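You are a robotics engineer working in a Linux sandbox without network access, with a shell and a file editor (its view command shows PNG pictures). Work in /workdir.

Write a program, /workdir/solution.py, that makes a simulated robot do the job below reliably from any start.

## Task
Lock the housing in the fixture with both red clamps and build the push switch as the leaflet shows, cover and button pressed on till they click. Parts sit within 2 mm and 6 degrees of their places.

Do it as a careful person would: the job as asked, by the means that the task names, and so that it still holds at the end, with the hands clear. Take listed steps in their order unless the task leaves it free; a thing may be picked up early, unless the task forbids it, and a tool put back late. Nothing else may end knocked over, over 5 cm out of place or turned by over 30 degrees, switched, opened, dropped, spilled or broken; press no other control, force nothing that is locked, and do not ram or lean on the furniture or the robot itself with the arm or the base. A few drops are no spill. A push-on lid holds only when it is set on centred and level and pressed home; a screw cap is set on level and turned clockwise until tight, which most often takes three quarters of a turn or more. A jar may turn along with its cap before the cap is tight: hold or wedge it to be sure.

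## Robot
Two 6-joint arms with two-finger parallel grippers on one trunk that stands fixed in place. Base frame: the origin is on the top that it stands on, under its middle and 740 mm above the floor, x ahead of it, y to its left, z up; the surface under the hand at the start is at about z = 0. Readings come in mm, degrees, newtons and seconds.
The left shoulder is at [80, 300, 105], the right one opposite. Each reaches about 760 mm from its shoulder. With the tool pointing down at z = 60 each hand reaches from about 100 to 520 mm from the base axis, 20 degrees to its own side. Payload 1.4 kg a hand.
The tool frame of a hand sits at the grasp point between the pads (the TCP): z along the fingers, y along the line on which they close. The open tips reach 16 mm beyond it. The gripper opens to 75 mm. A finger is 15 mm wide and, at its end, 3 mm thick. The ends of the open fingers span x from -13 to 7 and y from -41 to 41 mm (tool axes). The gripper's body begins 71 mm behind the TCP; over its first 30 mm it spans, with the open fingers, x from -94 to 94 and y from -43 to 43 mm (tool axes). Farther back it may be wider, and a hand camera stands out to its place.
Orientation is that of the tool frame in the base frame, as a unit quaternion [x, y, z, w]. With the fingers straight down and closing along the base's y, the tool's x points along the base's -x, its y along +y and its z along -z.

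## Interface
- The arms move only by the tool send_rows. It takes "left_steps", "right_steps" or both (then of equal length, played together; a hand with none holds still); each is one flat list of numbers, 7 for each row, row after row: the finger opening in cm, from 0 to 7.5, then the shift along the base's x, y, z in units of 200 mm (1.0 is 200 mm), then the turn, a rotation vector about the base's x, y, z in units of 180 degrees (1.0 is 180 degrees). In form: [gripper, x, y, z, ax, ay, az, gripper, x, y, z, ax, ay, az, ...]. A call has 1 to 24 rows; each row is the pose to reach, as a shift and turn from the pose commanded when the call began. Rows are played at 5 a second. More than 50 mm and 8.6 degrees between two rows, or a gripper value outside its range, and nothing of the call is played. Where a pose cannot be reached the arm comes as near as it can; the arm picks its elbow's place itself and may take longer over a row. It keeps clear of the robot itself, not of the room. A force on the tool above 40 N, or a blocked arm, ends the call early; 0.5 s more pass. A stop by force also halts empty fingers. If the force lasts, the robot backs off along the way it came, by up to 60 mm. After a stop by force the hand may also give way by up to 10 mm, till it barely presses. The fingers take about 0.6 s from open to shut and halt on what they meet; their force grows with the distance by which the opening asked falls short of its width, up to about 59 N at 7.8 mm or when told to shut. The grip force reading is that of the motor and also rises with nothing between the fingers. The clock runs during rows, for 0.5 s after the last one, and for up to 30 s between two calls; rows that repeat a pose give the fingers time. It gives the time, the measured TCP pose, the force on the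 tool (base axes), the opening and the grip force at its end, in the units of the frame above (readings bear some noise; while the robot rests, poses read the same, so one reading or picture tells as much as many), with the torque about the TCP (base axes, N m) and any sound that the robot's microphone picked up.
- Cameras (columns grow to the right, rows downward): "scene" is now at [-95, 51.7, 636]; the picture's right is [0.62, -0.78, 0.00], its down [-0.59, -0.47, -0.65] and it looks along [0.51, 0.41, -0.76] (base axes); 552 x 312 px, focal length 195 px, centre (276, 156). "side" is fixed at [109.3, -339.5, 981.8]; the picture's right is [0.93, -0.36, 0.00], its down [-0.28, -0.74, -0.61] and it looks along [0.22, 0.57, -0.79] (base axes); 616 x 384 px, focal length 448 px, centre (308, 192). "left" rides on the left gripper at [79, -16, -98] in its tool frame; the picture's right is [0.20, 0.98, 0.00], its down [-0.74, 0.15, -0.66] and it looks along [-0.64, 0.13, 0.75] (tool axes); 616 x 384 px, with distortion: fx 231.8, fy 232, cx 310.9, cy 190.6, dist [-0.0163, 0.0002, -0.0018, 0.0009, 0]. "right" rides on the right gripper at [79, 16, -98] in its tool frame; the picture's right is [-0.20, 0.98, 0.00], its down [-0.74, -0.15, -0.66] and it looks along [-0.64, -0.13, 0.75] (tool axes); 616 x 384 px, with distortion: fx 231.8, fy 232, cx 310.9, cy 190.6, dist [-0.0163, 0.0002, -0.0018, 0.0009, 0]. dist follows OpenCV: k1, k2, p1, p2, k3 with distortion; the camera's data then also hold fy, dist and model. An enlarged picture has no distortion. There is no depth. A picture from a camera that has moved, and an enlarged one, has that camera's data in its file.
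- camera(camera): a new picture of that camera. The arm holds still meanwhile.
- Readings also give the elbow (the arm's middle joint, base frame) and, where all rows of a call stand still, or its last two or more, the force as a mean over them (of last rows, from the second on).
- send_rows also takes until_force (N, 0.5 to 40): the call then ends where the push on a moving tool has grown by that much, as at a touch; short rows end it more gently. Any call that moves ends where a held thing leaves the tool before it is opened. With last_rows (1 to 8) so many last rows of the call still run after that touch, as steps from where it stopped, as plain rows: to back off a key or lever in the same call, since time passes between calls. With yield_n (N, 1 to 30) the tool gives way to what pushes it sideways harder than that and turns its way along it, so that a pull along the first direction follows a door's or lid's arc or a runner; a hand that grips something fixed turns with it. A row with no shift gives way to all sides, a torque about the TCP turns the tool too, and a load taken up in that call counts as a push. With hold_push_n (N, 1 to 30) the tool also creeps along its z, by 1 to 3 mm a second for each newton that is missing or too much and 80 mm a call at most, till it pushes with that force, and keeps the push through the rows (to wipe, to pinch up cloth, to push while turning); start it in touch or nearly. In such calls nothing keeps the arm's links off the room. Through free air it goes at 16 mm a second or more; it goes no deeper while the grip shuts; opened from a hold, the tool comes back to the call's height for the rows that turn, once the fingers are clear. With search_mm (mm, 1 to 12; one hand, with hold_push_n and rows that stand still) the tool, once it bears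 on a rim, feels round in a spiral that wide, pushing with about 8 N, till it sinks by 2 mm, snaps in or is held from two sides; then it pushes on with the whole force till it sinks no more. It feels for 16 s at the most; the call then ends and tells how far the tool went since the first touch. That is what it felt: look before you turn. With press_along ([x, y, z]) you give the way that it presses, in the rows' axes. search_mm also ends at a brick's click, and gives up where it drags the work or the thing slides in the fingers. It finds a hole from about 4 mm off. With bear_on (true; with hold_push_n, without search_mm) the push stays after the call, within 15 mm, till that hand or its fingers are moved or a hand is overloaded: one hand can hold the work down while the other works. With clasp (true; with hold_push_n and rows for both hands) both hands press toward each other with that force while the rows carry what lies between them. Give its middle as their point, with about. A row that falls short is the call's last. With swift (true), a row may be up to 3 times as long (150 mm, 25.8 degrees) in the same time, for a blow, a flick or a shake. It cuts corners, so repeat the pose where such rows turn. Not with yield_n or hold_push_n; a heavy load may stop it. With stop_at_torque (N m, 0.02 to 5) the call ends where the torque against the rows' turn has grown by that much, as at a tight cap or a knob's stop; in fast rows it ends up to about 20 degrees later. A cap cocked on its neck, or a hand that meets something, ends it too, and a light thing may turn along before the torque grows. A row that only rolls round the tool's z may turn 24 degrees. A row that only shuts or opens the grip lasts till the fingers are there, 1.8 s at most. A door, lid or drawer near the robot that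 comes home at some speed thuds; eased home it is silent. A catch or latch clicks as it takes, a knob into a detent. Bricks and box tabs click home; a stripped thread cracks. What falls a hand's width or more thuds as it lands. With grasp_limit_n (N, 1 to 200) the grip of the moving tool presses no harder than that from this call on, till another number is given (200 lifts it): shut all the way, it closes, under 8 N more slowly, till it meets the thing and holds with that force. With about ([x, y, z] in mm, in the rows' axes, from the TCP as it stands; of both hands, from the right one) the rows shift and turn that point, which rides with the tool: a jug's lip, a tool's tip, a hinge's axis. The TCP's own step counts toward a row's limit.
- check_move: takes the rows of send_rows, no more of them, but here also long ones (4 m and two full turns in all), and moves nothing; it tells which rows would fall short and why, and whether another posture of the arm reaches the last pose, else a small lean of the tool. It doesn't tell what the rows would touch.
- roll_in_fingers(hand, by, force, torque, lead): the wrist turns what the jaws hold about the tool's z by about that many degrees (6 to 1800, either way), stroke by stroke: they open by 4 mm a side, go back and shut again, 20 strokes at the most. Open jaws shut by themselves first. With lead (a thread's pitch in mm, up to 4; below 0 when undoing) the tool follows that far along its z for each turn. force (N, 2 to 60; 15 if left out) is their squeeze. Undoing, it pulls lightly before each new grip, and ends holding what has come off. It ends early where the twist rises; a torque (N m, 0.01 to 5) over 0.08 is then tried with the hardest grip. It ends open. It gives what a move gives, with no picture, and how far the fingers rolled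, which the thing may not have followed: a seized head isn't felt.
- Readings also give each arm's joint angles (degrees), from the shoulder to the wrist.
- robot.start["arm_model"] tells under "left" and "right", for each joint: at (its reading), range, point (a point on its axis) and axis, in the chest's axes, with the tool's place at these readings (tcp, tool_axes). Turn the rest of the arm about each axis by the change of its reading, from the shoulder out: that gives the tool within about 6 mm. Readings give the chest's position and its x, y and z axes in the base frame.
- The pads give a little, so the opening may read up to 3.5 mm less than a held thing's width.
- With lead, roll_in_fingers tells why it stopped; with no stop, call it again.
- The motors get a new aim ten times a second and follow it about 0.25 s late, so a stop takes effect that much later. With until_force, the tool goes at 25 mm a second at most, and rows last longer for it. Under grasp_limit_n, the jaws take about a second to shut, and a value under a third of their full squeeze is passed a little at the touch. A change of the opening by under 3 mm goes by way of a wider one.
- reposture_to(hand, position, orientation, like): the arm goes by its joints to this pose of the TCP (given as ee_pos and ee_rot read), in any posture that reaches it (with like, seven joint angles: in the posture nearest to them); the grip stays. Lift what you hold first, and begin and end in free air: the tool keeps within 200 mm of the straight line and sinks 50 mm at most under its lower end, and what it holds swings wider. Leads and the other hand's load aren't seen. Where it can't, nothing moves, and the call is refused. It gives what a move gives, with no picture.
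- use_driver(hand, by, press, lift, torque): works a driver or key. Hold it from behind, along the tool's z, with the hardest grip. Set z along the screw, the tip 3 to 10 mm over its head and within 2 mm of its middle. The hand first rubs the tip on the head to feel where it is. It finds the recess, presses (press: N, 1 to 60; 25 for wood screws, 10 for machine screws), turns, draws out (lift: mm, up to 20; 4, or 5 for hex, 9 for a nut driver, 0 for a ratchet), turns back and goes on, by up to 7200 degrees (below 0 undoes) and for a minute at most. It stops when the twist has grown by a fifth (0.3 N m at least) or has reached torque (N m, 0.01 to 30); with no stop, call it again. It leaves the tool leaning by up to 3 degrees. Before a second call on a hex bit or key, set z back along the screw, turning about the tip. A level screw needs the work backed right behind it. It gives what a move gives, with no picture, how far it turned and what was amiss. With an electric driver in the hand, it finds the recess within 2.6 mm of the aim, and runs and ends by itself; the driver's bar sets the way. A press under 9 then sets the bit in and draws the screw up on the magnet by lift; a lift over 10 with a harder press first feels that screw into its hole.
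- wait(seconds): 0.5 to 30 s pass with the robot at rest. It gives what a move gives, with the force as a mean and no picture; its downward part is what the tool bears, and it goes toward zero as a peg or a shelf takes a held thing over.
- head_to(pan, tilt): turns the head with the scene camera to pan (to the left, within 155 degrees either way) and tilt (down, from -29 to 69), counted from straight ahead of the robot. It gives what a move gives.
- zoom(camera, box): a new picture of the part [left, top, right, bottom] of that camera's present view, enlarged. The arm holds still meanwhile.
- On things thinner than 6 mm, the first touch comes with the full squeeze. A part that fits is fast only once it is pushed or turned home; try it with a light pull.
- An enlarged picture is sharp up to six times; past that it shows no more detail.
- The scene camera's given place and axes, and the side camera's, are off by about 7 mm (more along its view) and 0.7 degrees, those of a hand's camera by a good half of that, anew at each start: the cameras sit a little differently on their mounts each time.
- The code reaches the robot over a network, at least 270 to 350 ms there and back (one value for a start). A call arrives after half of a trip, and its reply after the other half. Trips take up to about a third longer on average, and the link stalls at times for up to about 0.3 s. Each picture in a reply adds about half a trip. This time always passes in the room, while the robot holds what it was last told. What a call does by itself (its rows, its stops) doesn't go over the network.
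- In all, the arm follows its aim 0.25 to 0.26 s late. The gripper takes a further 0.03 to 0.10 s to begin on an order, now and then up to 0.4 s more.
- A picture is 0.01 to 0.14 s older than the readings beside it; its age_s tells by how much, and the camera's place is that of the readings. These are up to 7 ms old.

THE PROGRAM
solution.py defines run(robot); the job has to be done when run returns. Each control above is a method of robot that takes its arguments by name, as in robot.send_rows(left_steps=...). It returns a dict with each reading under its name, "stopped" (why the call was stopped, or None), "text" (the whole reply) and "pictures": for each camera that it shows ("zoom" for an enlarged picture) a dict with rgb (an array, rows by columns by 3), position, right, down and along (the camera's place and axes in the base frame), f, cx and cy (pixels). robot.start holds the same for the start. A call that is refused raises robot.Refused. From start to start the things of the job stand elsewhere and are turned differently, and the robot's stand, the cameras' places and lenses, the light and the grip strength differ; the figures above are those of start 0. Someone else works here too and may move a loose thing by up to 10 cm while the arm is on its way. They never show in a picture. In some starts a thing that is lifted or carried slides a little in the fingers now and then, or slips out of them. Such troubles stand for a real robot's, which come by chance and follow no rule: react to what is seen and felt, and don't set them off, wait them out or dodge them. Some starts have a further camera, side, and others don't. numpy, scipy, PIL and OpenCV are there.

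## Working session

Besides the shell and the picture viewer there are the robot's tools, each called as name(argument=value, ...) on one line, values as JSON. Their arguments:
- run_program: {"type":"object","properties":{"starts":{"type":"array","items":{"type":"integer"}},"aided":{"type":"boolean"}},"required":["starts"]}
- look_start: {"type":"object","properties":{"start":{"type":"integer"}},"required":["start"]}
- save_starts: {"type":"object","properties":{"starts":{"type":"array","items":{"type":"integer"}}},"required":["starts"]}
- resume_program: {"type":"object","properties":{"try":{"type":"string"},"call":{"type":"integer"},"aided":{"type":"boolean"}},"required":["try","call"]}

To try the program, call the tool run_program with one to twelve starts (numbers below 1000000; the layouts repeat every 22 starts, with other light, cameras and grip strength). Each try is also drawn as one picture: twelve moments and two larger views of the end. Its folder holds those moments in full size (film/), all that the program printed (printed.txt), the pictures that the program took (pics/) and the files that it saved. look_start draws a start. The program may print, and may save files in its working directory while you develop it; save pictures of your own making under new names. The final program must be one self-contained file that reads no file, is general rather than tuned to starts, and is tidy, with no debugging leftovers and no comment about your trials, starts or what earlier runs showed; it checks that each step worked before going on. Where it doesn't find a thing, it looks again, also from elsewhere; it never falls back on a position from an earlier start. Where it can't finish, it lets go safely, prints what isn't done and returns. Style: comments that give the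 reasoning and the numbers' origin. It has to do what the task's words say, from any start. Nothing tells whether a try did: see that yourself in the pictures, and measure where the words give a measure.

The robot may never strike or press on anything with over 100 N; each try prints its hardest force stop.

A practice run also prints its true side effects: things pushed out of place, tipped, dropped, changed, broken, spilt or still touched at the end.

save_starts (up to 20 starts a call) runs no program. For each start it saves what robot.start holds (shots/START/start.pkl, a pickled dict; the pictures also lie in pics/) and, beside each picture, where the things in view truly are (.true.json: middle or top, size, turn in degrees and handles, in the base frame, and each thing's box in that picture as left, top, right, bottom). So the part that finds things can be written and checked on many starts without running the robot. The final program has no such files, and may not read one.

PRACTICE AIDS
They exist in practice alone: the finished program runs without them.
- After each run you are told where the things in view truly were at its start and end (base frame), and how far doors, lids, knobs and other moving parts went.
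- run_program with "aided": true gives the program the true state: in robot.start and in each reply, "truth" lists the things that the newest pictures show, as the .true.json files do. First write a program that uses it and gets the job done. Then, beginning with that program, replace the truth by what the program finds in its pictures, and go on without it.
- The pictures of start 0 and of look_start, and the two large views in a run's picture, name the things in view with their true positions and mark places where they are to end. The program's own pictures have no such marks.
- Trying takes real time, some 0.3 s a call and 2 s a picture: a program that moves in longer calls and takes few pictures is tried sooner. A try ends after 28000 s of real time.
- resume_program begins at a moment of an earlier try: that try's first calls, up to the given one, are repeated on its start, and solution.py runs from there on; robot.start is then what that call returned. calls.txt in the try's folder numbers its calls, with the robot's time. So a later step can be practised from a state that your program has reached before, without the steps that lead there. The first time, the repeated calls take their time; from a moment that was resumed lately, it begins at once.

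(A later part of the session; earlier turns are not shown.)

```bash
cd /workdir && cat parts/85_handling.py parts/90_job.py
```

```text
# ======================================================================================
# Picking up, setting down, fitting and pressing
# ======================================================================================

GRIP_FORCE = 35


class Handler(Planner):
    def __init__(self, robot):
        super().__init__(robot)
        self.attempt = None         # the side and tool pose of what is being tried
        self.source = None          # where the held part came from
        self.fitted, self.snapped = set(), set()
        self.presses = dict.fromkeys(PARTS, 0)

    def confirm(self, arm, name):
        if not self.look(arm, name)[0]:
            if name in PARTS:
                self.lose(name)
            raise Setback(f"the {name} is not where it was")

    def close_on(self, arm, name, grasp, opening):
        """Come down over a thing, lining up by eye, and grip it.  Gives the way back, as a function of the tool's pose."""
        def target():
            return self.pose(name) @ grasp.approach

        def above(T):
            return backed_off(T, rise if vertical else rise / -T[2, 2], vertical)

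        vertical, gap = self.belief.parent[name] is not None, (opening - grasp.span) / 2
        top = apply(self.pose(name), kind_of(name).corners)[:, 2].max()
        rise = top + 10 - apply(target(), lattice((-6, 6), (-opening / 2, opening / 2), [TIP]))[:, 2].min()
        self.call_on(arm)
        self.attempt, arm.grip = (arm.side, target()), opening
        self.travel(arm, arm.solve(above(target())))
        for _ in range(1 if gap > 7 else 3):
            self.confirm(arm, name)
            if not arm.settle(above(target()), within=gap / 4, height=4):
                break
        arm.move(target())
        for _ in range(2):
            self.confirm(arm, name)
            if not arm.settle(target(), within=1.3):
                break
        arm.set_fingers(0, grasp_limit_n=GRIP_FORCE)
        if not max(grasp.width - 5, 2) < arm.opening < grasp.span + 2.5:
            arm.set_fingers(opening)
            arm.withdraw(above(arm.T))
            raise Setback(f"the fingers did not close on the {name}")
        return above

    def pick(self, arm, name, grasp, opening):
        above, self.source = self.close_on(arm, name, grasp, opening), self.pose(name)
        # The pads have centred the part and turned it square to themselves.
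        T, pad = self.belief.relative(arm.tool, name)[0], apply(grasp.T, PAD)
        square = Rotation.align_vectors([[0, 1, 0]], [T[:3, :3] @ grasp.T[:3, 1]])[0].as_matrix() @ T[:3, :3]
        self.belief.put(name, pose(square, apply(T, pad) * (1, 0, 1) - square @ pad), np.zeros((6, 6)), arm.tool)
        arm.held, arm.width = name, max(grasp.width, arm.opening)
        skew = norm(to_twist(inv(grasp.T) @ grasp.approach)[3:])
        self.may_slide(arm, 0.8 + skew / 8, 0.4 + skew / 20, 0.7 + skew / 2, 2 + skew / 4)
        say("closed", arm.opening, grasp.width, grasp.span)
        arm.withdraw(shift(z=4) @ arm.T, shift(z=4) @ above(arm.T))
        self.check_hold(arm)

    def may_slide(self, arm, along, across, twist, swing):
        """Allow for the held part to shift along the pads and across them, to twist, and to swing between them."""
        A = adjoint(inv(self.belief.value[arm.held]) @ shift(*PAD))
        self.belief.loosen(arm.held, A @ spread(along, across, along, twist, swing, twist) @ A.T)

    def landmarks(self):
        """The large things from which the seats are reckoned."""
        return ["fixture"] + [name for name in ("housing", "cover") if name in self.fitted]

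    def check_hold(self, arm, at_seat=False):
        """Measure how the part sits in the fingers now, since it may have slid, and where its seat is."""
        name = arm.held
        self.may_slide(arm, 0.5, 0.1, 0.2, 1.5)
        view = self.picture(arm, name, *[SEATS[name].base] * at_seat)
        if at_seat and not any([self.measure(view, landmark) for landmark in self.landmarks()]):
            raise Setback("the fixture cannot be made out")
        if not self.measure(view, name):
            # It has slid far or, if it is held by something round, it has turned.
            self.may_slide(arm, 3, 0.3, 3, 10)
            hold = self.belief.value[name]
            fits = [self.fit(view, name, self.pose(name) @ upright(0, 0, turn)) for turn in range(-30, 31, 15)]
            self.belief.value[name] = inv(arm.T) @ max(fits, key=lambda fit: fit.merit).T
            if not self.measure(view, name):
                self.belief.value[name] = hold
                raise Setback(f"the {name} cannot be made out in the fingers")

    def let_go(self, arm, wider, base, T, doubt):
        """Open by so many mm; the part is then taken to lie at T in its base."""
        arm.relax()
        arm.set_fingers(arm.width + wider)
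        self.belief.put(arm.held, T, doubt, base)
        arm.held = None

    def set_down(self, arm, touch, rest):
        name = arm.held
        tool = touch @ inv(self.belief.value[name])
        self.attempt = arm.side, tool
        self.travel(arm, arm.solve(backed_off(tool, 30, False)))
        arm.move(shift(z=4) @ tool)
        arm.move(shift(z=-5) @ tool, touching=True)        # the arm knows the bench's height to about 3 mm
        self.let_go(arm, 14, None, rest, level_spread(rest, 4, 0.3, 0.1, 6))
        arm.withdraw(backed_off(arm.T, 38, False))
        self.confirm(arm, name)

    def rake(self, arm, name, stroke, move):
        """Draw a part along the bench with the shut fingers."""
        def raised(T, height):
            return arm.solve(T) - height * (arm.dip(tip) if height > 0 else arm.sink(arm.solve(T)))

        def starts():
            """The picture may show that the planned start is a little beyond the arm's joints or inside a guard."""
            tool = self.pose(name) @ stroke
            ways = [rot_z(bearing)[:, 0] for bearing in range(0, 360, 20)] if close else [unit(move)]
            away = max(ways, key=lambda way: np.nan_to_num(arm.guard(arm.solve(shift(*3 * way) @ tool)[None], 0)[0]))
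            return [T for back in range(0, 11, 2) for T in [shift(*back * away) @ tool] if arm.room(arm.solve(T)) > -0.5] or [tool]

        self.call_on(arm)
        tool = self.pose(name) @ stroke
        tip = apply(tool, (0, 0, TIP))
        self.attempt, arm.grip, close = (arm.side, tool), 0, reach_of(tip) < CLOSE
        self.travel(arm, raised(tool, 25))
        for _ in range(2):
            self.confirm(arm, name)
            with suppress(Barred):
                arm.follow([raised(starts()[0], 12)])
        # Farther out the fingers may land on the edge; aiming at the bench's level makes them bear on it with 2 or 3 N.
        depth = RAKE_DEPTH if close else tip[2] - 4
        for tool in starts():
            with suppress(Barred):
                arm.follow([arm.solve(tool)] + [raised(shift(*t * move) @ tool, -depth) for t in np.linspace(0, 1, 16)], touching=True)
                break
        else:
            raise Setback(f"the {name} is too near to the robot's body")
        say("raked", fmt(inv(shift(*move) @ tool) @ arm.T), arm.force, fmt(tool), fmt(self.pose(name) @ stroke))
        self.belief.put(name, shift(*move) @ self.pose(name), spread(12, 12, 1, 1, 1, 15))
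        self.lose(name)
        arm.follow([arm.joints - 35 * arm.sink(arm.joints)], touching=True)

    def push(self, arm, name, force):
        """Press straight down, ever harder, until something snaps or the force (N) is reached.  The
        reading is rough, but it keeps the push clear of the robot's own stop at 40 N."""
        start, heard = arm.T, len(arm.sounds)
        for push in np.arange(6, force + 1, 6):
            arm.follow([arm.solve(shift(z=-push / STIFFNESS) @ start)], touching=True)
            say("push", push, fmt(self.belief.relative("fixture", arm.tool)[0]), arm.force, arm.sounds[heard:])
            if arm.sounds[heard:] or arm.force > min(force + 6, 28) or arm.T[2, 3] < start[2, 3] - 8:
                break

    def note_snap(self, arm, name, heard):
        if SEATS[name].snaps and any("snap" in sound or "click" in sound for sound in arm.sounds[heard:]):
            self.snapped.add(name)

    def insert(self, arm, turn):
        """Lower the held part into its seat, lining it up by eye above each gate.  If it does not pass,
        the next tries aim a little aside, first along the fingers' x, which the camera judges worst."""
        name, seat, heard = arm.held, SEATS[arm.held], len(arm.sounds)

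        def tool_at(z, aside=(0, 0)):
            T = self.seat(name, turn, z) @ inv(self.belief.value[name])
            return shift(*T[:2, :2] @ aside) @ T

        def height():
            return self.belief.relative(seat.base, name)[0][2, 3]

        def lower(gate, aside):
            """Gives whether the part passed the gate."""
            for look in range(4):
                above = tool_frame(arm.side, arm.solve(tool_at(gate - 1, aside)) - 5.5 * dip) @ self.belief.value[arm.tool]
                if not arm.settle(above, within=0.6, point=self.belief.value[name][:3, 3]) and look:
                    break
                self.check_hold(arm, at_seat=True)
            say("entry", fmt(inv(self.seat(name, turn, gate)) @ self.pose(name)))
            path, last = [arm.joints + t * (height() - gate + 3) * dip for t in (0.5, 1)], gate == seat.gates[-1]
            if last:
                # Aiming 12 mm too deep presses it home with about 6 N.
                path += [arm.solve(tool_at(z, aside)) for z in np.arange(gate - 6, seat.z - 12, -4)]
            arm.follow(path, touching=True)
            say("down", fmt(inv(self.seat(name, turn, 0)) @ self.pose(name)), arm.force, arm.sounds[heard:])
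            if last and seat.snaps and not arm.sounds[heard:]:
                self.push(arm, name, 12)        # much more would slide the part in the fingers
            self.note_snap(arm, name, heard)
            if name in self.snapped:
                return True
            self.check_hold(arm, at_seat=True)
            say("seen", fmt(inv(self.seat(name, turn, 0)) @ self.pose(name)))
            return height() < min(gate - 1.5, seat.z + (1.5 if seat.snaps else 4) if last else gate)

        self.attempt, dip = (arm.side, tool_at(seat.z + 3)), arm.dip(self.seat(name)[:3, 3])
        self.travel(arm, arm.solve(tool_at(seat.gates[0] + 22)))
        self.check_hold(arm, at_seat=True)
        for gate in seat.gates:
            for aside in ((0, 0), (0, 0), (1.4, 0), (-1.4, 0), (0, 1.2), (0, -1.2)):
                if name in self.snapped or lower(gate, aside):
                    break
                arm.withdraw(shift(z=gate + 4 - height()) @ arm.T)
            else:
                raise Setback(f"the {name} does not go in")
        self.let_go(arm, 5, seat.base, upright(seat.x, seat.y, turn, seat.z), spread(0.4, 0.4, 0.5 if name in self.snapped else 2, 0.7, 0.7, 0.7))
        arm.withdraw(shift(z=28) @ arm.T)
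        self.check_seat(arm, name)

    def off_seat(self, name):
        """How far (mm) a part lies beside or above its seat, and its tilt.  It cannot lie below."""
        T = inv(self.seat(name)) @ self.pose(name)
        return norm([*T[:2, 3], max(T[2, 3], 0)]), tilt_of(T)

    def check_seat(self, arm, name):
        """Measure a part that should be in its seat, from a second place if it is not made out at once."""
        for again in (False, True):
            view = self.picture(arm, name, SEATS[name].base)
            for landmark in self.landmarks():
                self.measure(view, landmark)
            if self.measure(view, name):
                break
            self.belief.loosen(name, spread(2, 2, 5, 6, 6, 4))
            arm = None if again else self.go_and_see(self.pose(name)[:3, 3], 170, afresh=True)
            if arm is None:
                self.lose(name)
                raise Setback(f"the {name} is not in its place")
        distance, tilt = self.off_seat(name)
        say("seat", name, fmt(inv(self.seat(name)) @ self.pose(name)))
        # The job allows 2 mm and 6 degrees.  A part that has snapped or was pressed can be nowhere but home,
        # so its picture only has to rule out that it has come off again.
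        sure = name in self.snapped or self.presses[name] > 0
        if distance < (3.5 if sure else 2) and tilt < 5 and (name in self.snapped or not SEATS[name].snaps):
            self.fitted.add(name)
        else:
            self.snapped.discard(name)

    def press(self, name):
        """Press a part home with the fingertips."""
        kind, span, choices = kind_of(name), SEATS[name].span, []
        point = np.array([0, 0, kind.size[2] + 4 if name != "housing" else HOUSING_TOP + 4])
        options = [pinch(point, yaw, pitch) for yaw in range(90, 450, 180 if span > 20 else 90) for pitch in (0, -10, 10, -20, 20)]
        for arm in self.arms.values():
            costs = self.awkwardness(arm, self.pose(name) @ options, span, self.obstacles(arm, name), 0.5, True)
            choices += [(cost + (180 - tilt_of(T)) / 10, arm, T) for cost, T in zip(costs, options)]
        cost, arm, T = min(choices, key=lambda choice: choice[0])
        if not np.isfinite(cost):
            raise Setback(f"the {name} cannot be pressed")
        self.call_on(arm)
        self.attempt, arm.grip, heard = (arm.side, self.pose(name) @ T), span, len(arm.sounds)
        self.travel(arm, arm.solve(shift(z=20) @ self.pose(name) @ T))
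        for rise in (20, 5):
            self.look(arm, SEATS[name].base, name)
            arm.settle(shift(z=rise - 2) @ self.pose(name) @ T, within=1.0)
        arm.move(self.pose(name) @ T, touching=True)
        self.push(arm, name, 30 if SEATS[name].snaps else 12)
        self.note_snap(arm, name, heard)
        self.presses[name] += 1
        arm.relax()
        arm.set_fingers(span)
        arm.withdraw(shift(z=25) @ arm.T)
        arm.set_fingers(45)         # out of the camera's way
        self.belief.loosen(name, spread(0.5, 0.5, 3, 3, 3, 1))
        self.check_seat(arm, name)

    # ---- The clamps ---------------------------------------------------------------------

    def clamp_angle(self, name):
        return -CLAMPS[name] * yaw_of(self.belief.value[name])

    def measure_clamp(self, arm, name, expected):
        """Find a clamp's angle: near the expected one, or else wherever it fits best."""
        def assume(angle):
            self.belief.put(name, clamp_pose(CLAMPS[name], angle), spread(0.3, 0.3, 0.3, 0.1, 0.1, 4), "fixture")

        def merit(angle):
            assume(angle)
            return self.fit(view, name).merit

        assume(expected)
        view = self.picture(arm, name, "housing")
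        for landmark in self.landmarks():
            self.measure(view, landmark)
        if not self.measure(view, name):
            assume(max(range(0, 91, 10), key=merit))
            self.measure(view, name)

    def turn_clamp(self, name):
        """Take a clamp by its wing and turn it toward shut, as far as one hold allows.  It clicks at 90
        degrees; the hand goes 4 further, since the wrist trails under load."""
        def clamp_at(angle):
            return self.pose("fixture") @ clamp_pose(CLAMPS[name], angle)

        angles, choices = np.linspace(self.clamp_angle(name), 94, 13), []
        options = [Grasp(T, 7.8, (pitch / 20) ** 2, T, 7.8) for yaw in (90, 270) for pitch in range(-30, 31, 10) for T in [pinch((0, 0, 90.5), yaw, pitch)]]
        for arm in self.arms.values():
            costs = self.awkwardness(arm, [clamp_at(angle) @ grasp.T for grasp in options for angle in angles], 24,
                                     self.obstacles(arm, name), 2.5, True).reshape(len(options), -1)
            for grasp, along, count in zip(options, costs, np.isfinite(costs).cumprod(1).sum(1)):
                if count > 2:
                    choices.append((along[:count].max() + grasp.cost + (count < len(angles)) * (STAGING + 5 - count / 3), arm, grasp, count))
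        if not choices:
            raise Setback(f"the {name} is out of reach")
        _, arm, grasp, count = min(choices, key=lambda choice: choice[0])
        above = self.close_on(arm, name, grasp, 24)
        hold, heard = inv(clamp_at(self.clamp_angle(name))) @ arm.T, len(arm.sounds)
        arm.move(*[clamp_at(angle) @ hold for angle in angles[1:count]], touching=True)
        say("turned", fmt(inv(self.pose("fixture")) @ arm.T @ inv(hold)), self.robot.last[arm.side + "_wrist_force"], arm.sounds[heard:])
        arm.relax()
        arm.set_fingers(24)
        arm.withdraw(above(arm.T))
        self.belief.loosen("housing", spread(0.2, 0.2, 0.3, 0.2, 0.2, 0.2))
        self.measure_clamp(arm, name, min(90, angles[count - 1]))
        say("clamp", name, self.clamp_angle(name))
        if self.clamp_angle(name) > (80 if arm.sounds[heard:] else 87):
            self.fitted.add(name)

# ======================================================================================
# The job
# ======================================================================================

STEPS = ["housing", *CLAMPS, *list(PARTS)[1:]]      # the leaflet's order


class Job(Handler):
    troubles = 0        # setbacks since the last recovery

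    def deliver(self, arm, giving_up=False):
        """Fit the held part, or set it down if a new grasp serves better, at worst where it came from."""
        name = arm.held
        grasp = Grasp(inv(self.belief.value[name]), arm.width)
        (fitting,), (turn,) = ([np.inf], [0]) if giving_up else self.fitting_costs(arm, name, [grasp])
        staging, touch, rest = self.staging(arm, name, grasp) if fitting > STAGING else (np.inf, None, None)
        say("deliver", name, fitting, staging, touch is not None and fmt(touch))
        if fitting < staging:
            self.presses[name] = 0
            self.insert(arm, turn)
        elif np.isfinite(staging):
            self.set_down(arm, touch, rest)
        else:
            self.set_down(arm, self.source, self.source)

    def advance(self, name):
        """Do whatever brings a step nearer to its end, judging by where things are now."""
        self.attempt = None
        holders = [arm for arm in self.arms.values() if arm.held]
        if name in CLAMPS:
            self.turn_clamp(name)
        elif holders:
            self.deliver(holders[0])
        elif name not in self.known:
            self.find(name)
        elif self.belief.parent[name] and self.off_seat(name)[0] < 10 and self.presses[name] < 2:
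            self.press(name)
        else:
            self.fetch(name)

    def fetch(self, name):
        """Pick a part up, unless it is better raked to an easier place first.  Slender ones may tip over."""
        grasp, size = self.choose_grasp(name), kind_of(name).size
        raking = 15 + 3 * size[2] / min(size[:2])
        stroke = self.choose_stroke(name) if grasp[0] > raking - 5 and not self.belief.parent[name] else [np.inf]
        if raking + stroke[0] < grasp[0]:
            self.rake(stroke[1], name, *stroke[2:])
        elif np.isfinite(grasp[0]):
            self.pick(grasp[1], name, *grasp[2:])
        else:
            self.lose(name)         # a fresh look may show it otherwise
            raise Setback(f"the {name} cannot be gripped")

    def recover(self):
        """After a setback: note what failed, find out what the hands hold, and get them into free air."""
        if self.attempt:
            self.failures.append(self.attempt)
        for arm in self.arms.values():
            if arm.held:
                arm.set_fingers(0)
                if arm.opening < max(arm.width - 8, 2):
                    self.lose(arm.held)
                    arm.held = None
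            elif arm.grip == 0 and arm.opening > 2:
                arm.set_fingers(arm.opening + 12)
            if self.clearance(arm, arm.joints[None], arm.opening, self.obstacles(arm), floor=TALLEST_PART)[0] < TRAVEL_ROOM:
                arm.withdraw(self.retreat(arm))

    def retreat(self, arm):
        """Where to draw a hand back to: straight up or along its fingers.  If even that has failed, the clearest way aslant."""
        def clearness(T):
            room = self.clearance(arm, arm.way_out(T), arm.opening, self.obstacles(arm))
            return room[-1] + 3 * room.min()

        if self.troubles > 1:
            return max((shift(*rot_z(bearing) @ (25, 0, 25)) @ arm.T for bearing in self.random.uniform(0, 360, 8)), key=clearness)
        return max((backed_off(arm.T, 35, vertical) for vertical in (True, False)), key=lambda T: min(arm.room(arm.solve(T)), 0))

    def insist(self, action, done, tries):
        """Repeat an action until it is done, recovering from setbacks."""
        for _ in range(tries):
            if done():
                break
            try:
                if self.troubles:
                    self.recover()
                self.troubles = 0
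                action()
            except Exception as trouble:        # a refused call or a failed computation is a setback too
                print(f"setback: {trouble}")
                say("SETBACK", trouble, "" if isinstance(trouble, Setback) else __import__("traceback").format_exc())
                self.troubles += 1
        return done()

    def build(self):
        if not self.insist(self.survey, lambda: "left clamp" in self.known, 3):
            return
        for name in PARTS:      # all are found first, so that the fingers can keep clear of them
            self.insist(lambda: self.find(name), lambda: name in self.known, 2)
        for name in STEPS:
            self.stages.clear()
            if not self.insist(lambda: self.advance(name), lambda: name in self.fitted, 24):
                return

    def finish(self):
        for arm in self.arms.values():
            self.insist(lambda: self.deliver(arm, giving_up=True), lambda: not arm.held, 3)
            self.insist(lambda: self.park(arm), arm.is_parked, 3)
        missing = [name for name in STEPS if name not in self.fitted]
        print("not done: " + ", ".join(missing) if missing else "the switch is built and clamped")


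def run(robot):
    job = Job(robot)
    job.build()
    job.finish()
```

```bash
cd /workdir && cat parts/20_shape.py parts/30_models.py parts/40_fit.py
```

```text
# ======================================================================================
# Wire-frame shapes
# ======================================================================================

def box(width, depth, corner=0.01, key=None):
    """Outline of a box with cut corners, as its distance from the middle every 45 degrees.
    The larger key cut lies at the corner (-x, -y)."""
    a, b = width / 2, depth / 2
    slant = (a + b - corner) / np.sqrt(2)
    keyed = slant if key is None else (a + b - key) / np.sqrt(2)
    return np.array([a, slant, b, slant, a, keyed, b, slant])


def disc(radius, sides=24):
    return np.full(sides, float(radius))


class Solid:
    """A convex body, given by its corners and its bounding planes."""

    def __init__(self, corners, planes):
        self.corners, self.planes = corners, planes
        self.middle = (corners.min(0) + corners.max(0)) / 2
        self.radius = np.linalg.norm(corners - self.middle, axis=1).max()

    def moved(self, T):
        normals = self.planes[:, :3] @ T[:3, :3].T
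        return Solid(apply(T, self.corners), np.c_[normals, self.planes[:, 3] + normals @ T[:3, 3]])

    def grown(self, margin):
        return Solid(self.corners, self.planes + (0, 0, 0, margin))

    def distance(self, points):
        """Never more than the true distance, so it errs on the safe side."""
        return (points @ self.planes[:, :3].T - self.planes[:, 3]).max(-1)

    def hides(self, points, eye):
        """Which of the points lie behind or inside the body, seen from the eye."""
        start = points @ self.planes[:, :3].T - self.planes[:, 3]
        rate = (self.planes[:, :3] @ eye - self.planes[:, 3]) - start
        t = -start / np.where(np.abs(rate) < 1e-9, 1e-9, rate)
        enter = np.where(rate < 0, t, 0).max(1)
        leave = np.where(rate >= 0, t, 1).min(1)
        return np.maximum(enter, 0) < np.minimum(leave, 1)


def hidden(points, eye, solids):
    """Which of the points are hidden by any of the bodies.  Only rays that pass near one are traced."""
    result = np.zeros(len(points), bool)
    if len(solids) and len(points):
        toward = np.array([solid.middle for solid in solids]) - eye
        tangent = np.square(toward).sum(1) - np.square([solid.radius for solid in solids])
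        near = toward @ unit(points - eye).T > np.where(tangent > 0, np.sqrt(np.abs(tangent)), -np.inf)[:, None]
        for k in np.flatnonzero(near.any(1)):
            result[near[k]] |= solids[k].hides(points[near[k]], eye)
    return result


def hull(points):
    points = np.array(points, float)
    planes = np.unique(np.round(ConvexHull(points).equations, 6), axis=0)
    return Solid(points, planes * [1, 1, 1, -1])


def block(xs, ys, zs):
    return hull([(x, y, z) for x in xs for y in ys for z in zs])


class Shape:
    """The edges of a thing as sample points, each with its direction and the normals of the two
    faces that meet there, plus the convex bodies that can hide them."""

    def __init__(self, step):
        self.step = step
        self.samples = np.zeros((0, 15))
        self.solids = []

    def edge(self, a, b, normal_a, normal_b, outline_only=False, sunk=0.0):
        length = norm(b - a)
        if length < 0.15:
            return
        n = int(np.ceil(length / self.step))
        t = (np.arange(n)[:, None] + 0.5) / n
        rest = np.array([*(b - a) / length, *normal_a, *normal_b, outline_only, sunk, length / n])
        self.samples = np.vstack([self.samples, np.hstack([a + t * (b - a), np.tile(rest, (n, 1))])])

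    def sweep(self, outline, profile, at, sunk=0.0):
        """Sweep a profile of (height, inset) points round an outline.  The profile runs so that
        the material lies to its inner side: up an outer wall, inward over a top, down a pocket."""
        angles = np.radians(360 * np.arange(len(outline)) / len(outline))
        out = np.c_[np.cos(angles), np.sin(angles), 0 * angles]
        side = np.c_[-np.sin(angles), np.cos(angles), 0 * angles]
        rings = []
        for z, inset in profile:
            d = outline - inset
            along = (np.roll(d, -1) - d * np.cos(angles[1])) / np.sin(angles[1])
            rings.append(apply(at, out * d[:, None] + side * along[:, None] + [0, 0, z]))
        normals = [unit(out * (z1 - z0) + [0, 0, i1 - i0]) @ at[:3, :3].T
                   for (z0, i0), (z1, i1) in zip(profile, profile[1:])]
        for j in range(1, len(profile) - 1):
            # A bevel is lit much like the top beside it, so their common edge shows only as an outline.
            slopes = sorted(n[0] @ at[:3, 2] for n in normals[j - 1:j + 1])
            faint = 0.5 < slopes[0] < 0.9
            for k in range(len(outline)):
                a, b = rings[j][k - 1], rings[j][k]
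                if (b - a) @ at[:3, :3] @ side[k] > 0:
                    self.edge(a, b, normals[j - 1][k], normals[j][k], faint, sunk)
                if profile[j + 1][0] - profile[j][0] > 3:
                    self.edge(b, rings[j + 1][k], normals[j][k], normals[j][(k + 1) % len(outline)],
                              outline_only=len(outline) > 8)
        return rings

    def body(self, outline, bottom, top, bevel=0.0, foot=0.0, at=np.eye(4)):
        """An upright prism; bevel and foot are the 45 degree cuts round its top and bottom."""
        profile = [(bottom, foot + 1), (bottom, foot)] + [(bottom + foot, 0)] * bool(foot)
        profile += [(top - bevel, 0)] * bool(bevel) + [(top, bevel), (top, bevel + 1)]
        self.solids.append(hull(np.concatenate(self.sweep(outline, profile, at)[1:-1])))

    def mark(self, outline, at):
        """An outline on a flat face: a screw, an inlay or the rim of a hole."""
        self.sweep(outline, [(0, -1), (0, 0), (0, 1)], at)

    def pocket(self, outline, lead_in, at):
        """The rim of a pocket with a 45 degree lead-in."""
        self.sweep(outline, [(0, -lead_in - 1), (0, -lead_in), (-lead_in, 0), (-lead_in - 1, 0)], at, sunk=4.0)

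    def slab(self, corners, thickness):
        """A flat convex piece, given by the corners of its face, anticlockwise as seen from outside."""
        corners = np.array(corners, float)
        normal = unit(np.cross(corners[1] - corners[0], corners[2] - corners[1]))
        for a, b in zip(corners, np.roll(corners, -1, 0)):
            side = unit(np.cross(b - a, normal))
            self.edge(a, b, side, normal)
            self.edge(a - thickness * normal, b - thickness * normal, side, -normal, outline_only=True)
        self.solids.append(hull(np.r_[corners, corners - thickness * normal]))

    def visible(self, eye, T=np.eye(4), others=()):
        """Mask of the samples seen from the eye, with the shape at T among other bodies."""
        s, own_eye = self.samples, apply(inv(T), eye)
        ray = unit(own_eye - s[:, :3])
        facing_a, facing_b = (ray * s[:, 6:9]).sum(1), (ray * s[:, 9:12]).sum(1)
        seen = np.where(s[:, 12] > 0, facing_a * facing_b < 0, np.maximum(facing_a, facing_b) > 0.03)
        lifted = s[:, :3] + ray * (0.6 + s[:, 13:14])
        seen[seen] = ~hidden(lifted[seen], own_eye, self.solids)
        seen[seen] = ~hidden(apply(T, lifted[seen]), eye, others)
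        return seen

    def thinned(self, count):
        shape = Shape(self.step)
        shape.samples, shape.solids = self.samples[::1 + len(self.samples) // count], self.solids
        return shape

    @property
    def corners(self):
        return np.concatenate([solid.corners for solid in self.solids])

# ======================================================================================
# The things of the job.  Sizes were measured in close pictures of the hand cameras.
# Each frame has its origin under the middle of the thing.  In the built switch all are turned like
# the fixture: x from the left clamp to the right one, y to the back, where the teal sensor sits.
# ======================================================================================

NEST_FLOOR, NEST_TOP = 62.0, 68.7       # heights of the fixture's nest
HOUSING_TOP = 22.0
CLAMP_PIVOT = 83.0                      # from the middle of the nest


def clamp_pose(end, angle):
    """Pose in the fixture of the left (end -1) or right (+1) clamp; it is open at 0 and shut at 90."""
    return upright(end * CLAMP_PIVOT, 0, -end * angle)


def clamp_shape():
    shape = Shape(1.5)
    shape.body(box(7.8, 29.6, 2), 78, 100.2, bevel=1.2, at=shift(y=-0.9))
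    nose = [(-7.9, 9.8), (-7.9, -9.9), (-4.95, -26.7), (4.95, -26.7), (7.9, -9.9), (7.9, 9.8)]
    shape.slab([(x, y, 78) for x, y in nose], 6.0)
    return shape


def fixture_shape():
    shape = Shape(4.0)
    shape.body(box(330, 122, 8), 0, 12.2, bevel=0.5)
    shape.body(box(208, 104, 10), 50, 61.7, bevel=0.5)
    shape.body(box(146.5, 76, 6), 61.7, NEST_TOP, bevel=0.5)
    shape.pocket(box(132.8, 56.8, key=12.2), 1.5, shift(z=NEST_TOP))
    shape.body(box(32, 12, 2), 66.7, 78.7, bevel=1.5, at=shift(-30, 45))
    for y in (-1, 1):
        for x in (-1, 0, 1):
            shape.mark(disc(2.1, 12), shift(45 * x, 33.45 * y, 68.9))
        for x in (-1, 1):
            shape.mark(disc(4.05, 12), shift(92 * x, 40 * y, 62.3))
            shape.mark(disc(5, 12), shift(153 * x, 49.5 * y, 12.7))
    # Uprights, motor and cable get no edges; they only hide things and stand in the way.
    for inner, outer in ((-104, -122), (104, 126)):
        shape.solids.append(hull([(x, y * half, z) for x in (inner, outer) for y in (-1, 1)
                                  for half, z in ((47, 0), (22, 67))]))
    shape.solids += [block((-104, 104), (-38, 38), (0, 50)), block((-182, -122), (-21, 21), (18, 61)),
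                     block((-172, -143), (21, 84), (24, 56)), block((-166, -150), (84, 119), (0, 46))]
    return shape


def plates_shape():
    """The arms' base plates, in the base frame.  They are the landmarks for the head camera."""
    shape = Shape(2.5)
    for y in (-300, 300):
        shape.body(box(70, 200, 5), 0, 2, at=shift(60, y))
        for x, along in product((40, 80), (-90, -50, 50, 90)):
            shape.mark(disc(3.2, 12), shift(x, y + along, 1))
    return shape


def leaflet_shape():
    """An A3 sheet that leans back over its own foot."""
    shape = Shape(14.0)
    shape.slab([(-210, -96, 3), (210, -96, 3), (210, 51, 265), (-210, 51, 265)], 2.0)
    shape.slab([(-210, -96, 2), (210, -96, 2), (210, 96, 2), (-210, 96, 2)], 2.0)
    return shape


def housing_shape():
    shape = Shape(2.5)
    shape.body(box(132, 56, 2, key=12), 0, 8, bevel=0.5, foot=0.8)
    shape.body(box(104, 56, 2), 8, 16, bevel=0.5)
    x, _, z = shape.samples[:, :3].T
    shape.samples = shape.samples[(np.abs(x) > 50) | (np.abs(z - 8) > 1)]       # the long sides are flush there
    shape.body(box(98, 50.3), 16, HOUSING_TOP, bevel=1.0)
    shape.pocket(box(26.8, 29.8, key=6.2), 1.0, shift(0, -7, HOUSING_TOP))
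    shape.pocket(disc(6.4), 1.0, shift(0, 17, HOUSING_TOP))
    for x in (-1, 1):
        shape.pocket(box(22.8, 29.8, key=6.2), 1.0, shift(34 * x, -7, HOUSING_TOP))
        shape.pocket(box(22.8, 9.8), 1.0, shift(34 * x, 17, HOUSING_TOP))
        shape.mark(disc(2.65, 12), shift(59 * x, 18, 8.4))
    return shape


def contact_shape():
    shape = Shape(1.3)
    shape.body(box(26, 29, 0.7, key=6), 0, 25, bevel=0.6, foot=1.0)
    shape.body(disc(3.5, 16), 25, 39, bevel=0.5)
    for x in (-1, 1):
        shape.mark(box(5, 14), shift(9.5 * x, 2, 25.05))
    return shape


def terminal_shape():
    shape = Shape(1.3)
    shape.body(box(22, 29, 0.7, key=6), 0, 25, bevel=0.5, foot=1.1)
    for y in (-8, 0, 8):
        shape.mark(disc(3.05, 16), shift(2.1, y, 25))
    return shape


def cord_grip_shape():
    shape = Shape(1.2)
    shape.body(box(22, 9, 0.8), 0, 23.5, bevel=0.5, foot=1.0)
    for end in (-1, 1):
        shape.mark(disc(2.44, 12), shift(7.5 * end, 0, 24))
        shape.mark(disc(3.1, 16), pose(rot_x(90 * end), (0, -4.55 * end, 16.8)))
    return shape


def lamp_shape():
    shape = Shape(1.2)
    shape.body(disc(6), 0, 15.5, foot=0.75)
    shape.body(disc(6), 15.5, 30, bevel=1.0)
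    shape.mark(disc(5), shift(z=30))
    shape.solids.append(column(0, 0, 3, 30, 32))        # the dome shows no edge
    return shape


def cover_shape():
    shape = Shape(2.2)
    shape.body(box(104, 56, 2), 0, 19, bevel=0.5)
    shape.mark(disc(7.05), shift(0, 17, 19))
    shape.mark(disc(4.7), shift(0, -7, 19))
    return shape


def button_shape():
    shape = Shape(1.5)
    shape.body(disc(12), 0, 15.3, bevel=2.5, foot=1.25)
    return shape


def lattice(xs, ys, zs):
    return np.array([(x, y, z) for x in np.linspace(*xs, 4) for y in np.linspace(*ys, 3) for z in zs], float)


class Kind:
    """What is known of a kind of thing.  Its tint (mean and spread of log red/green, log blue/green
    and log green, each less the bench's) shows at the coloured points; it looks the same after a
    turn by its period (0 if it is round); the grain (mm) is the step of a first, coarse search;
    the size is that of the block by which it is gripped."""

    def __init__(self, shape, tint, spreads, coloured, period, grain, size=None):
        self.shape, self.sketch = shape, shape.thinned(250)
        self.tint, self.spreads, self.coloured = tint, spreads, coloured
        self.period, self.grain, self.size = period, grain, size
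        self.corners = shape.corners[ConvexHull(shape.corners).vertices]
        self.radius = np.hypot(*self.corners[:, :2].T).max()

    def rests(self):
        """Its poses on a level surface: upright first, then on its sides and upside down."""
        turns = [np.eye(3), rot_x(90), rot_x(180)] + [rot_y(90)] * (self.period > 0)
        turns += [rot_x(-90), rot_y(-90)] * (self.period == 360)
        body = self.shape.solids[0].middle
        return [pose(R, (*-(R @ body)[:2], -(self.corners @ R.T)[:, 2].min())) for R in turns]


WHITE, RED = (0.14, -0.16, 0.55), (1.0, -0.12, -0.6)
SHEET = np.array([(x, -96 + 147 * t, 3 + 262 * t) for x in np.linspace(-195, 195, 7) for t in np.linspace(0.05, 0.95, 6)])
KINDS = {
    "fixture": Kind(fixture_shape(), (-0.95, -0.18, 0.17), (0.3, 0.08, 0.5), lattice((-40, -20), (43, 47), [76]), 360, 8),
    "leaflet": Kind(leaflet_shape(), WHITE, (0.05, 0.05, 0.5), SHEET, 360, 16),
    "clamp": Kind(clamp_shape(), RED, (0.3, 0.12, 0.5), lattice((-2, 2), (-12, 12), [83, 95]), 360, 2),
    "housing": Kind(housing_shape(), (0.12, -0.09, 0.1), (0.05, 0.05, 0.5), lattice((-56, 56), (-24, 24), [7]), 360, 3, (132, 56, 16)),
    "contact unit": Kind(contact_shape(), (0.11, -0.09, -0.8), (0.08, 0.09, 0.4), lattice((-9, 9), (-11, 11), [4, 14]), 360, 2, (26, 29, 25)),
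    "orange terminal": Kind(terminal_shape(), (0.8, -0.6, -0.35), (0.17, 0.17, 0.5), lattice((-8, 8), (-11, 11), [4, 20]), 360, 2, (22, 29, 25)),
    "green terminal": Kind(terminal_shape(), (-0.47, -0.6, -0.05), (0.15, 0.15, 0.5), lattice((-8, 8), (-11, 11), [4, 20]), 360, 2, (22, 29, 25)),
    "cord grip": Kind(cord_grip_shape(), (0.14, -0.14, 0.3), (0.05, 0.05, 0.35), lattice((-8, 8), (-2, 2), [4, 20]), 180, 1.5, (22, 9, 23.5)),
    "lamp": Kind(lamp_shape(), (0.48, -1.05, 0.15), (0.14, 0.35, 0.4), lattice((-2, 2), (-2, 2), [21, 28]), 0, 1.5, (11.6, 11.6, 32)),
    "cover": Kind(cover_shape(), WHITE, (0.05, 0.05, 0.3), lattice((-46, 46), (-23, 23), [4, 15]), 360, 3, (104, 56, 19)),
    "button": Kind(button_shape(), RED, (0.3, 0.12, 0.5), lattice((-7, 7), (-6, 6), [4, 11]), 0, 2, (24, 24, 14)),
}

# ======================================================================================
# Fitting shapes to pictures
# ======================================================================================

def sample_image(image, uv):
    """Bilinear look-up at an array of pixel positions of any shape."""
    flat = np.asarray(uv, np.float32).reshape(-1, 2)
    padded = np.resize(flat, ((len(flat) // 1024 + 1) * 1024, 2)).reshape(-1, 1024, 2)
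    values = cv2.remap(image, padded, None, cv2.INTER_LINEAR, borderMode=cv2.BORDER_REPLICATE)
    return values.reshape(padded.shape[0] * 1024, -1)[:len(flat)].reshape(uv.shape[:-1] + image.shape[2:])


class View:
    """A picture without distortion, and the camera's pose T in the frame that we work in."""

    def __init__(self, picture):
        self.f, self.centre = float(picture["f"]), np.array([picture["cx"], picture["cy"]], float)
        rgb = np.ascontiguousarray(picture["rgb"][..., :3])
        if "dist" in picture:
            (cx, cy), fy = self.centre, picture["fy"]
            rgb = cv2.undistort(rgb, np.array([[self.f, 0, cx], [0, fy, cy], [0, 0, 1]]),
                                np.array(picture["dist"], float), None,
                                np.array([[self.f, 0, cx], [0, self.f, cy], [0, 0, 1]]))
        self.centre -= 0.5          # the given centre counts from the first pixel's corner
        self.rgb = rgb
        self.smooth = cv2.GaussianBlur(rgb.astype(np.float32), (0, 0), 0.7)
        self.size = np.array(rgb.shape[1::-1])
        axes = np.array([picture["right"], picture["down"], picture["along"]], float).T
        self.given = pose(Rotation.from_matrix(axes).as_matrix(), picture["position"])
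        self.T = self.given

    @property
    def eye(self):
        return self.T[:3, 3]

    def pixels(self, in_camera):
        return self.centre + self.f * in_camera[..., :2] / np.maximum(in_camera[..., 2:], 1.0)

    def project(self, points):
        return self.pixels(apply(inv(self.T), points))

    def inside(self, uv, border=2):
        return ((uv > border) & (uv < self.size - 1 - border)).all(-1)

    def on_plane(self, uv, z):
        """Where the rays through these pixels meet the level plane at height z."""
        xy = (np.asarray(uv, float) - self.centre) / self.f
        ray = np.concatenate([xy, np.ones_like(xy[..., :1])], -1) @ self.T[:3, :3].T
        return self.eye + ray * ((z - self.eye[2]) / np.minimum(ray[..., 2:], -1e-3))

    def edges_of(self, shape, T, seen):
        """For the chosen samples of a shape at T: pixel, unit normal in the picture, the normal
        shift per twist of the shape, and the length that each stands for, in pixels."""
        M = inv(self.T) @ T
        s = shape.samples[seen]
        P, D = apply(M, s[:, :3]), s[:, 3:6] @ M[:3, :3].T
        z = np.maximum(P[:, 2:], 1.0)
        tangent = self.f * (D[:, :2] - P[:, :2] / z * D[:, 2:]) / z
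        normal = unit(tangent[:, ::-1] * [-1, 1])
        gradient = (self.f / z * np.c_[normal, -(normal * P[:, :2] / z).sum(1)]) @ M[:3, :3]
        jacobian = np.c_[gradient, np.radians(np.cross(s[:, :3], gradient))]
        return self.pixels(P), normal, jacobian, np.linalg.norm(tangent, axis=1) * s[:, 14]

    def nearest_edges(self, uv, normal, scale):
        """Search along each normal.  Gives the mean offset of the picture's edges there, weighted by
        their contrast and by a bell of the given width, and how sure (0 to 1) that there is one."""
        reach = int(np.ceil(3 * scale)) + 2
        t = np.arange(-reach - 1, reach + 2, dtype=float)
        line = uv[:, None] + t[:, None] * normal[:, None]
        aside = 1.2 * normal[:, None, ::-1] * [1, -1]
        profile = sum(sample_image(self.smooth, line + k * aside) for k in (-1, 0, 1)) / 3
        slope = np.linalg.norm(profile[:, 2:] - profile[:, :-2], axis=2)
        left, mid, right = slope[:, :-2], slope[:, 1:-1], slope[:, 2:]
        where = t[2:-2] + np.clip(0.5 * (right - left) / np.maximum(2 * mid - left - right, 1e-6), -0.5, 0.5)
        contrast = np.maximum(mid - 3, 0) / (profile[:, 2:-2].mean(2) + 40)     # 3 grey levels are grain
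        peak = (mid >= left) & (mid > right) & (mid > 0.4 * ndimage.maximum_filter1d(mid, 9))   # no halos
        strength = peak * contrast ** 2 / (contrast ** 2 + 0.07 ** 2)
        weight = strength * np.exp(-0.5 * (where / scale) ** 2)
        total = weight.sum(1)
        return (weight * where).sum(1) / (total + 1e-9), np.minimum(total, 1.0)


class Fit:
    """A fitted pose T, the information that the pictures alone gave on it, the share of the
    shape's visible edges that were found (support) and their length in pixels.  The merit is the
    support, less a little for the surprise: the squared sigmas that it lies from the expected pose."""

    def __init__(self, T, information, pull, support, length, surprise):
        self.T, self.information, self.pull = T, information, pull
        self.support, self.length, self.merit = support, length, support - 0.003 * surprise


def seen_samples(view, shape, T, others):
    return shape.visible(view.eye, T, others) & view.inside(view.project(apply(T, shape.samples[:, :3])), 3)


def fit_shape(views, shape, expected, covariance, others=(), start=None, capture=1.5):
    """Move the shape until its edges lie on those of the pictures.  It is drawn toward the expected
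    pose by the covariance (of a twist in its own frame); the search narrows from capture (mm)
    to under a pixel."""
    T = expected if start is None else start
    prior = np.linalg.inv(covariance)
    for stage in (0, 0, 0.15, 0.3, 0.45, 0.6, 0.7, 0.8, 0.9, 1, 1, 1, 1):
        information, pull, found, length = np.zeros((6, 6)), np.zeros(6), 0.0, 1e-9
        for view in views:
            seen = seen_samples(view, shape, T, others)
            if seen.sum() < 3:
                continue
            wide = np.clip(capture * view.f / norm(view.eye - T[:3, 3]), 1.0, 14.0)
            scale = wide ** (1 - stage) * 0.8 ** stage
            uv, normal, J, span = view.edges_of(shape, T, seen)
            offset, sure = view.nearest_edges(uv, normal, scale)
            # Errors along an edge are alike, so 25 pixels of it count as one measurement.
            w = sure * span / 25 / (0.5 * scale) ** 2
            information += J.T @ (J * w[:, None])
            pull += J.T @ (w * offset)
            found, length = found + sure @ span, length + span.sum()
        step = np.linalg.solve(information + prior, pull - prior @ to_twist(inv(expected) @ T))
        T = T @ from_twist(step)
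    offset = to_twist(inv(expected) @ T)
    return Fit(T, information, pull - information @ step, found / length, length, offset @ prior @ offset)
```

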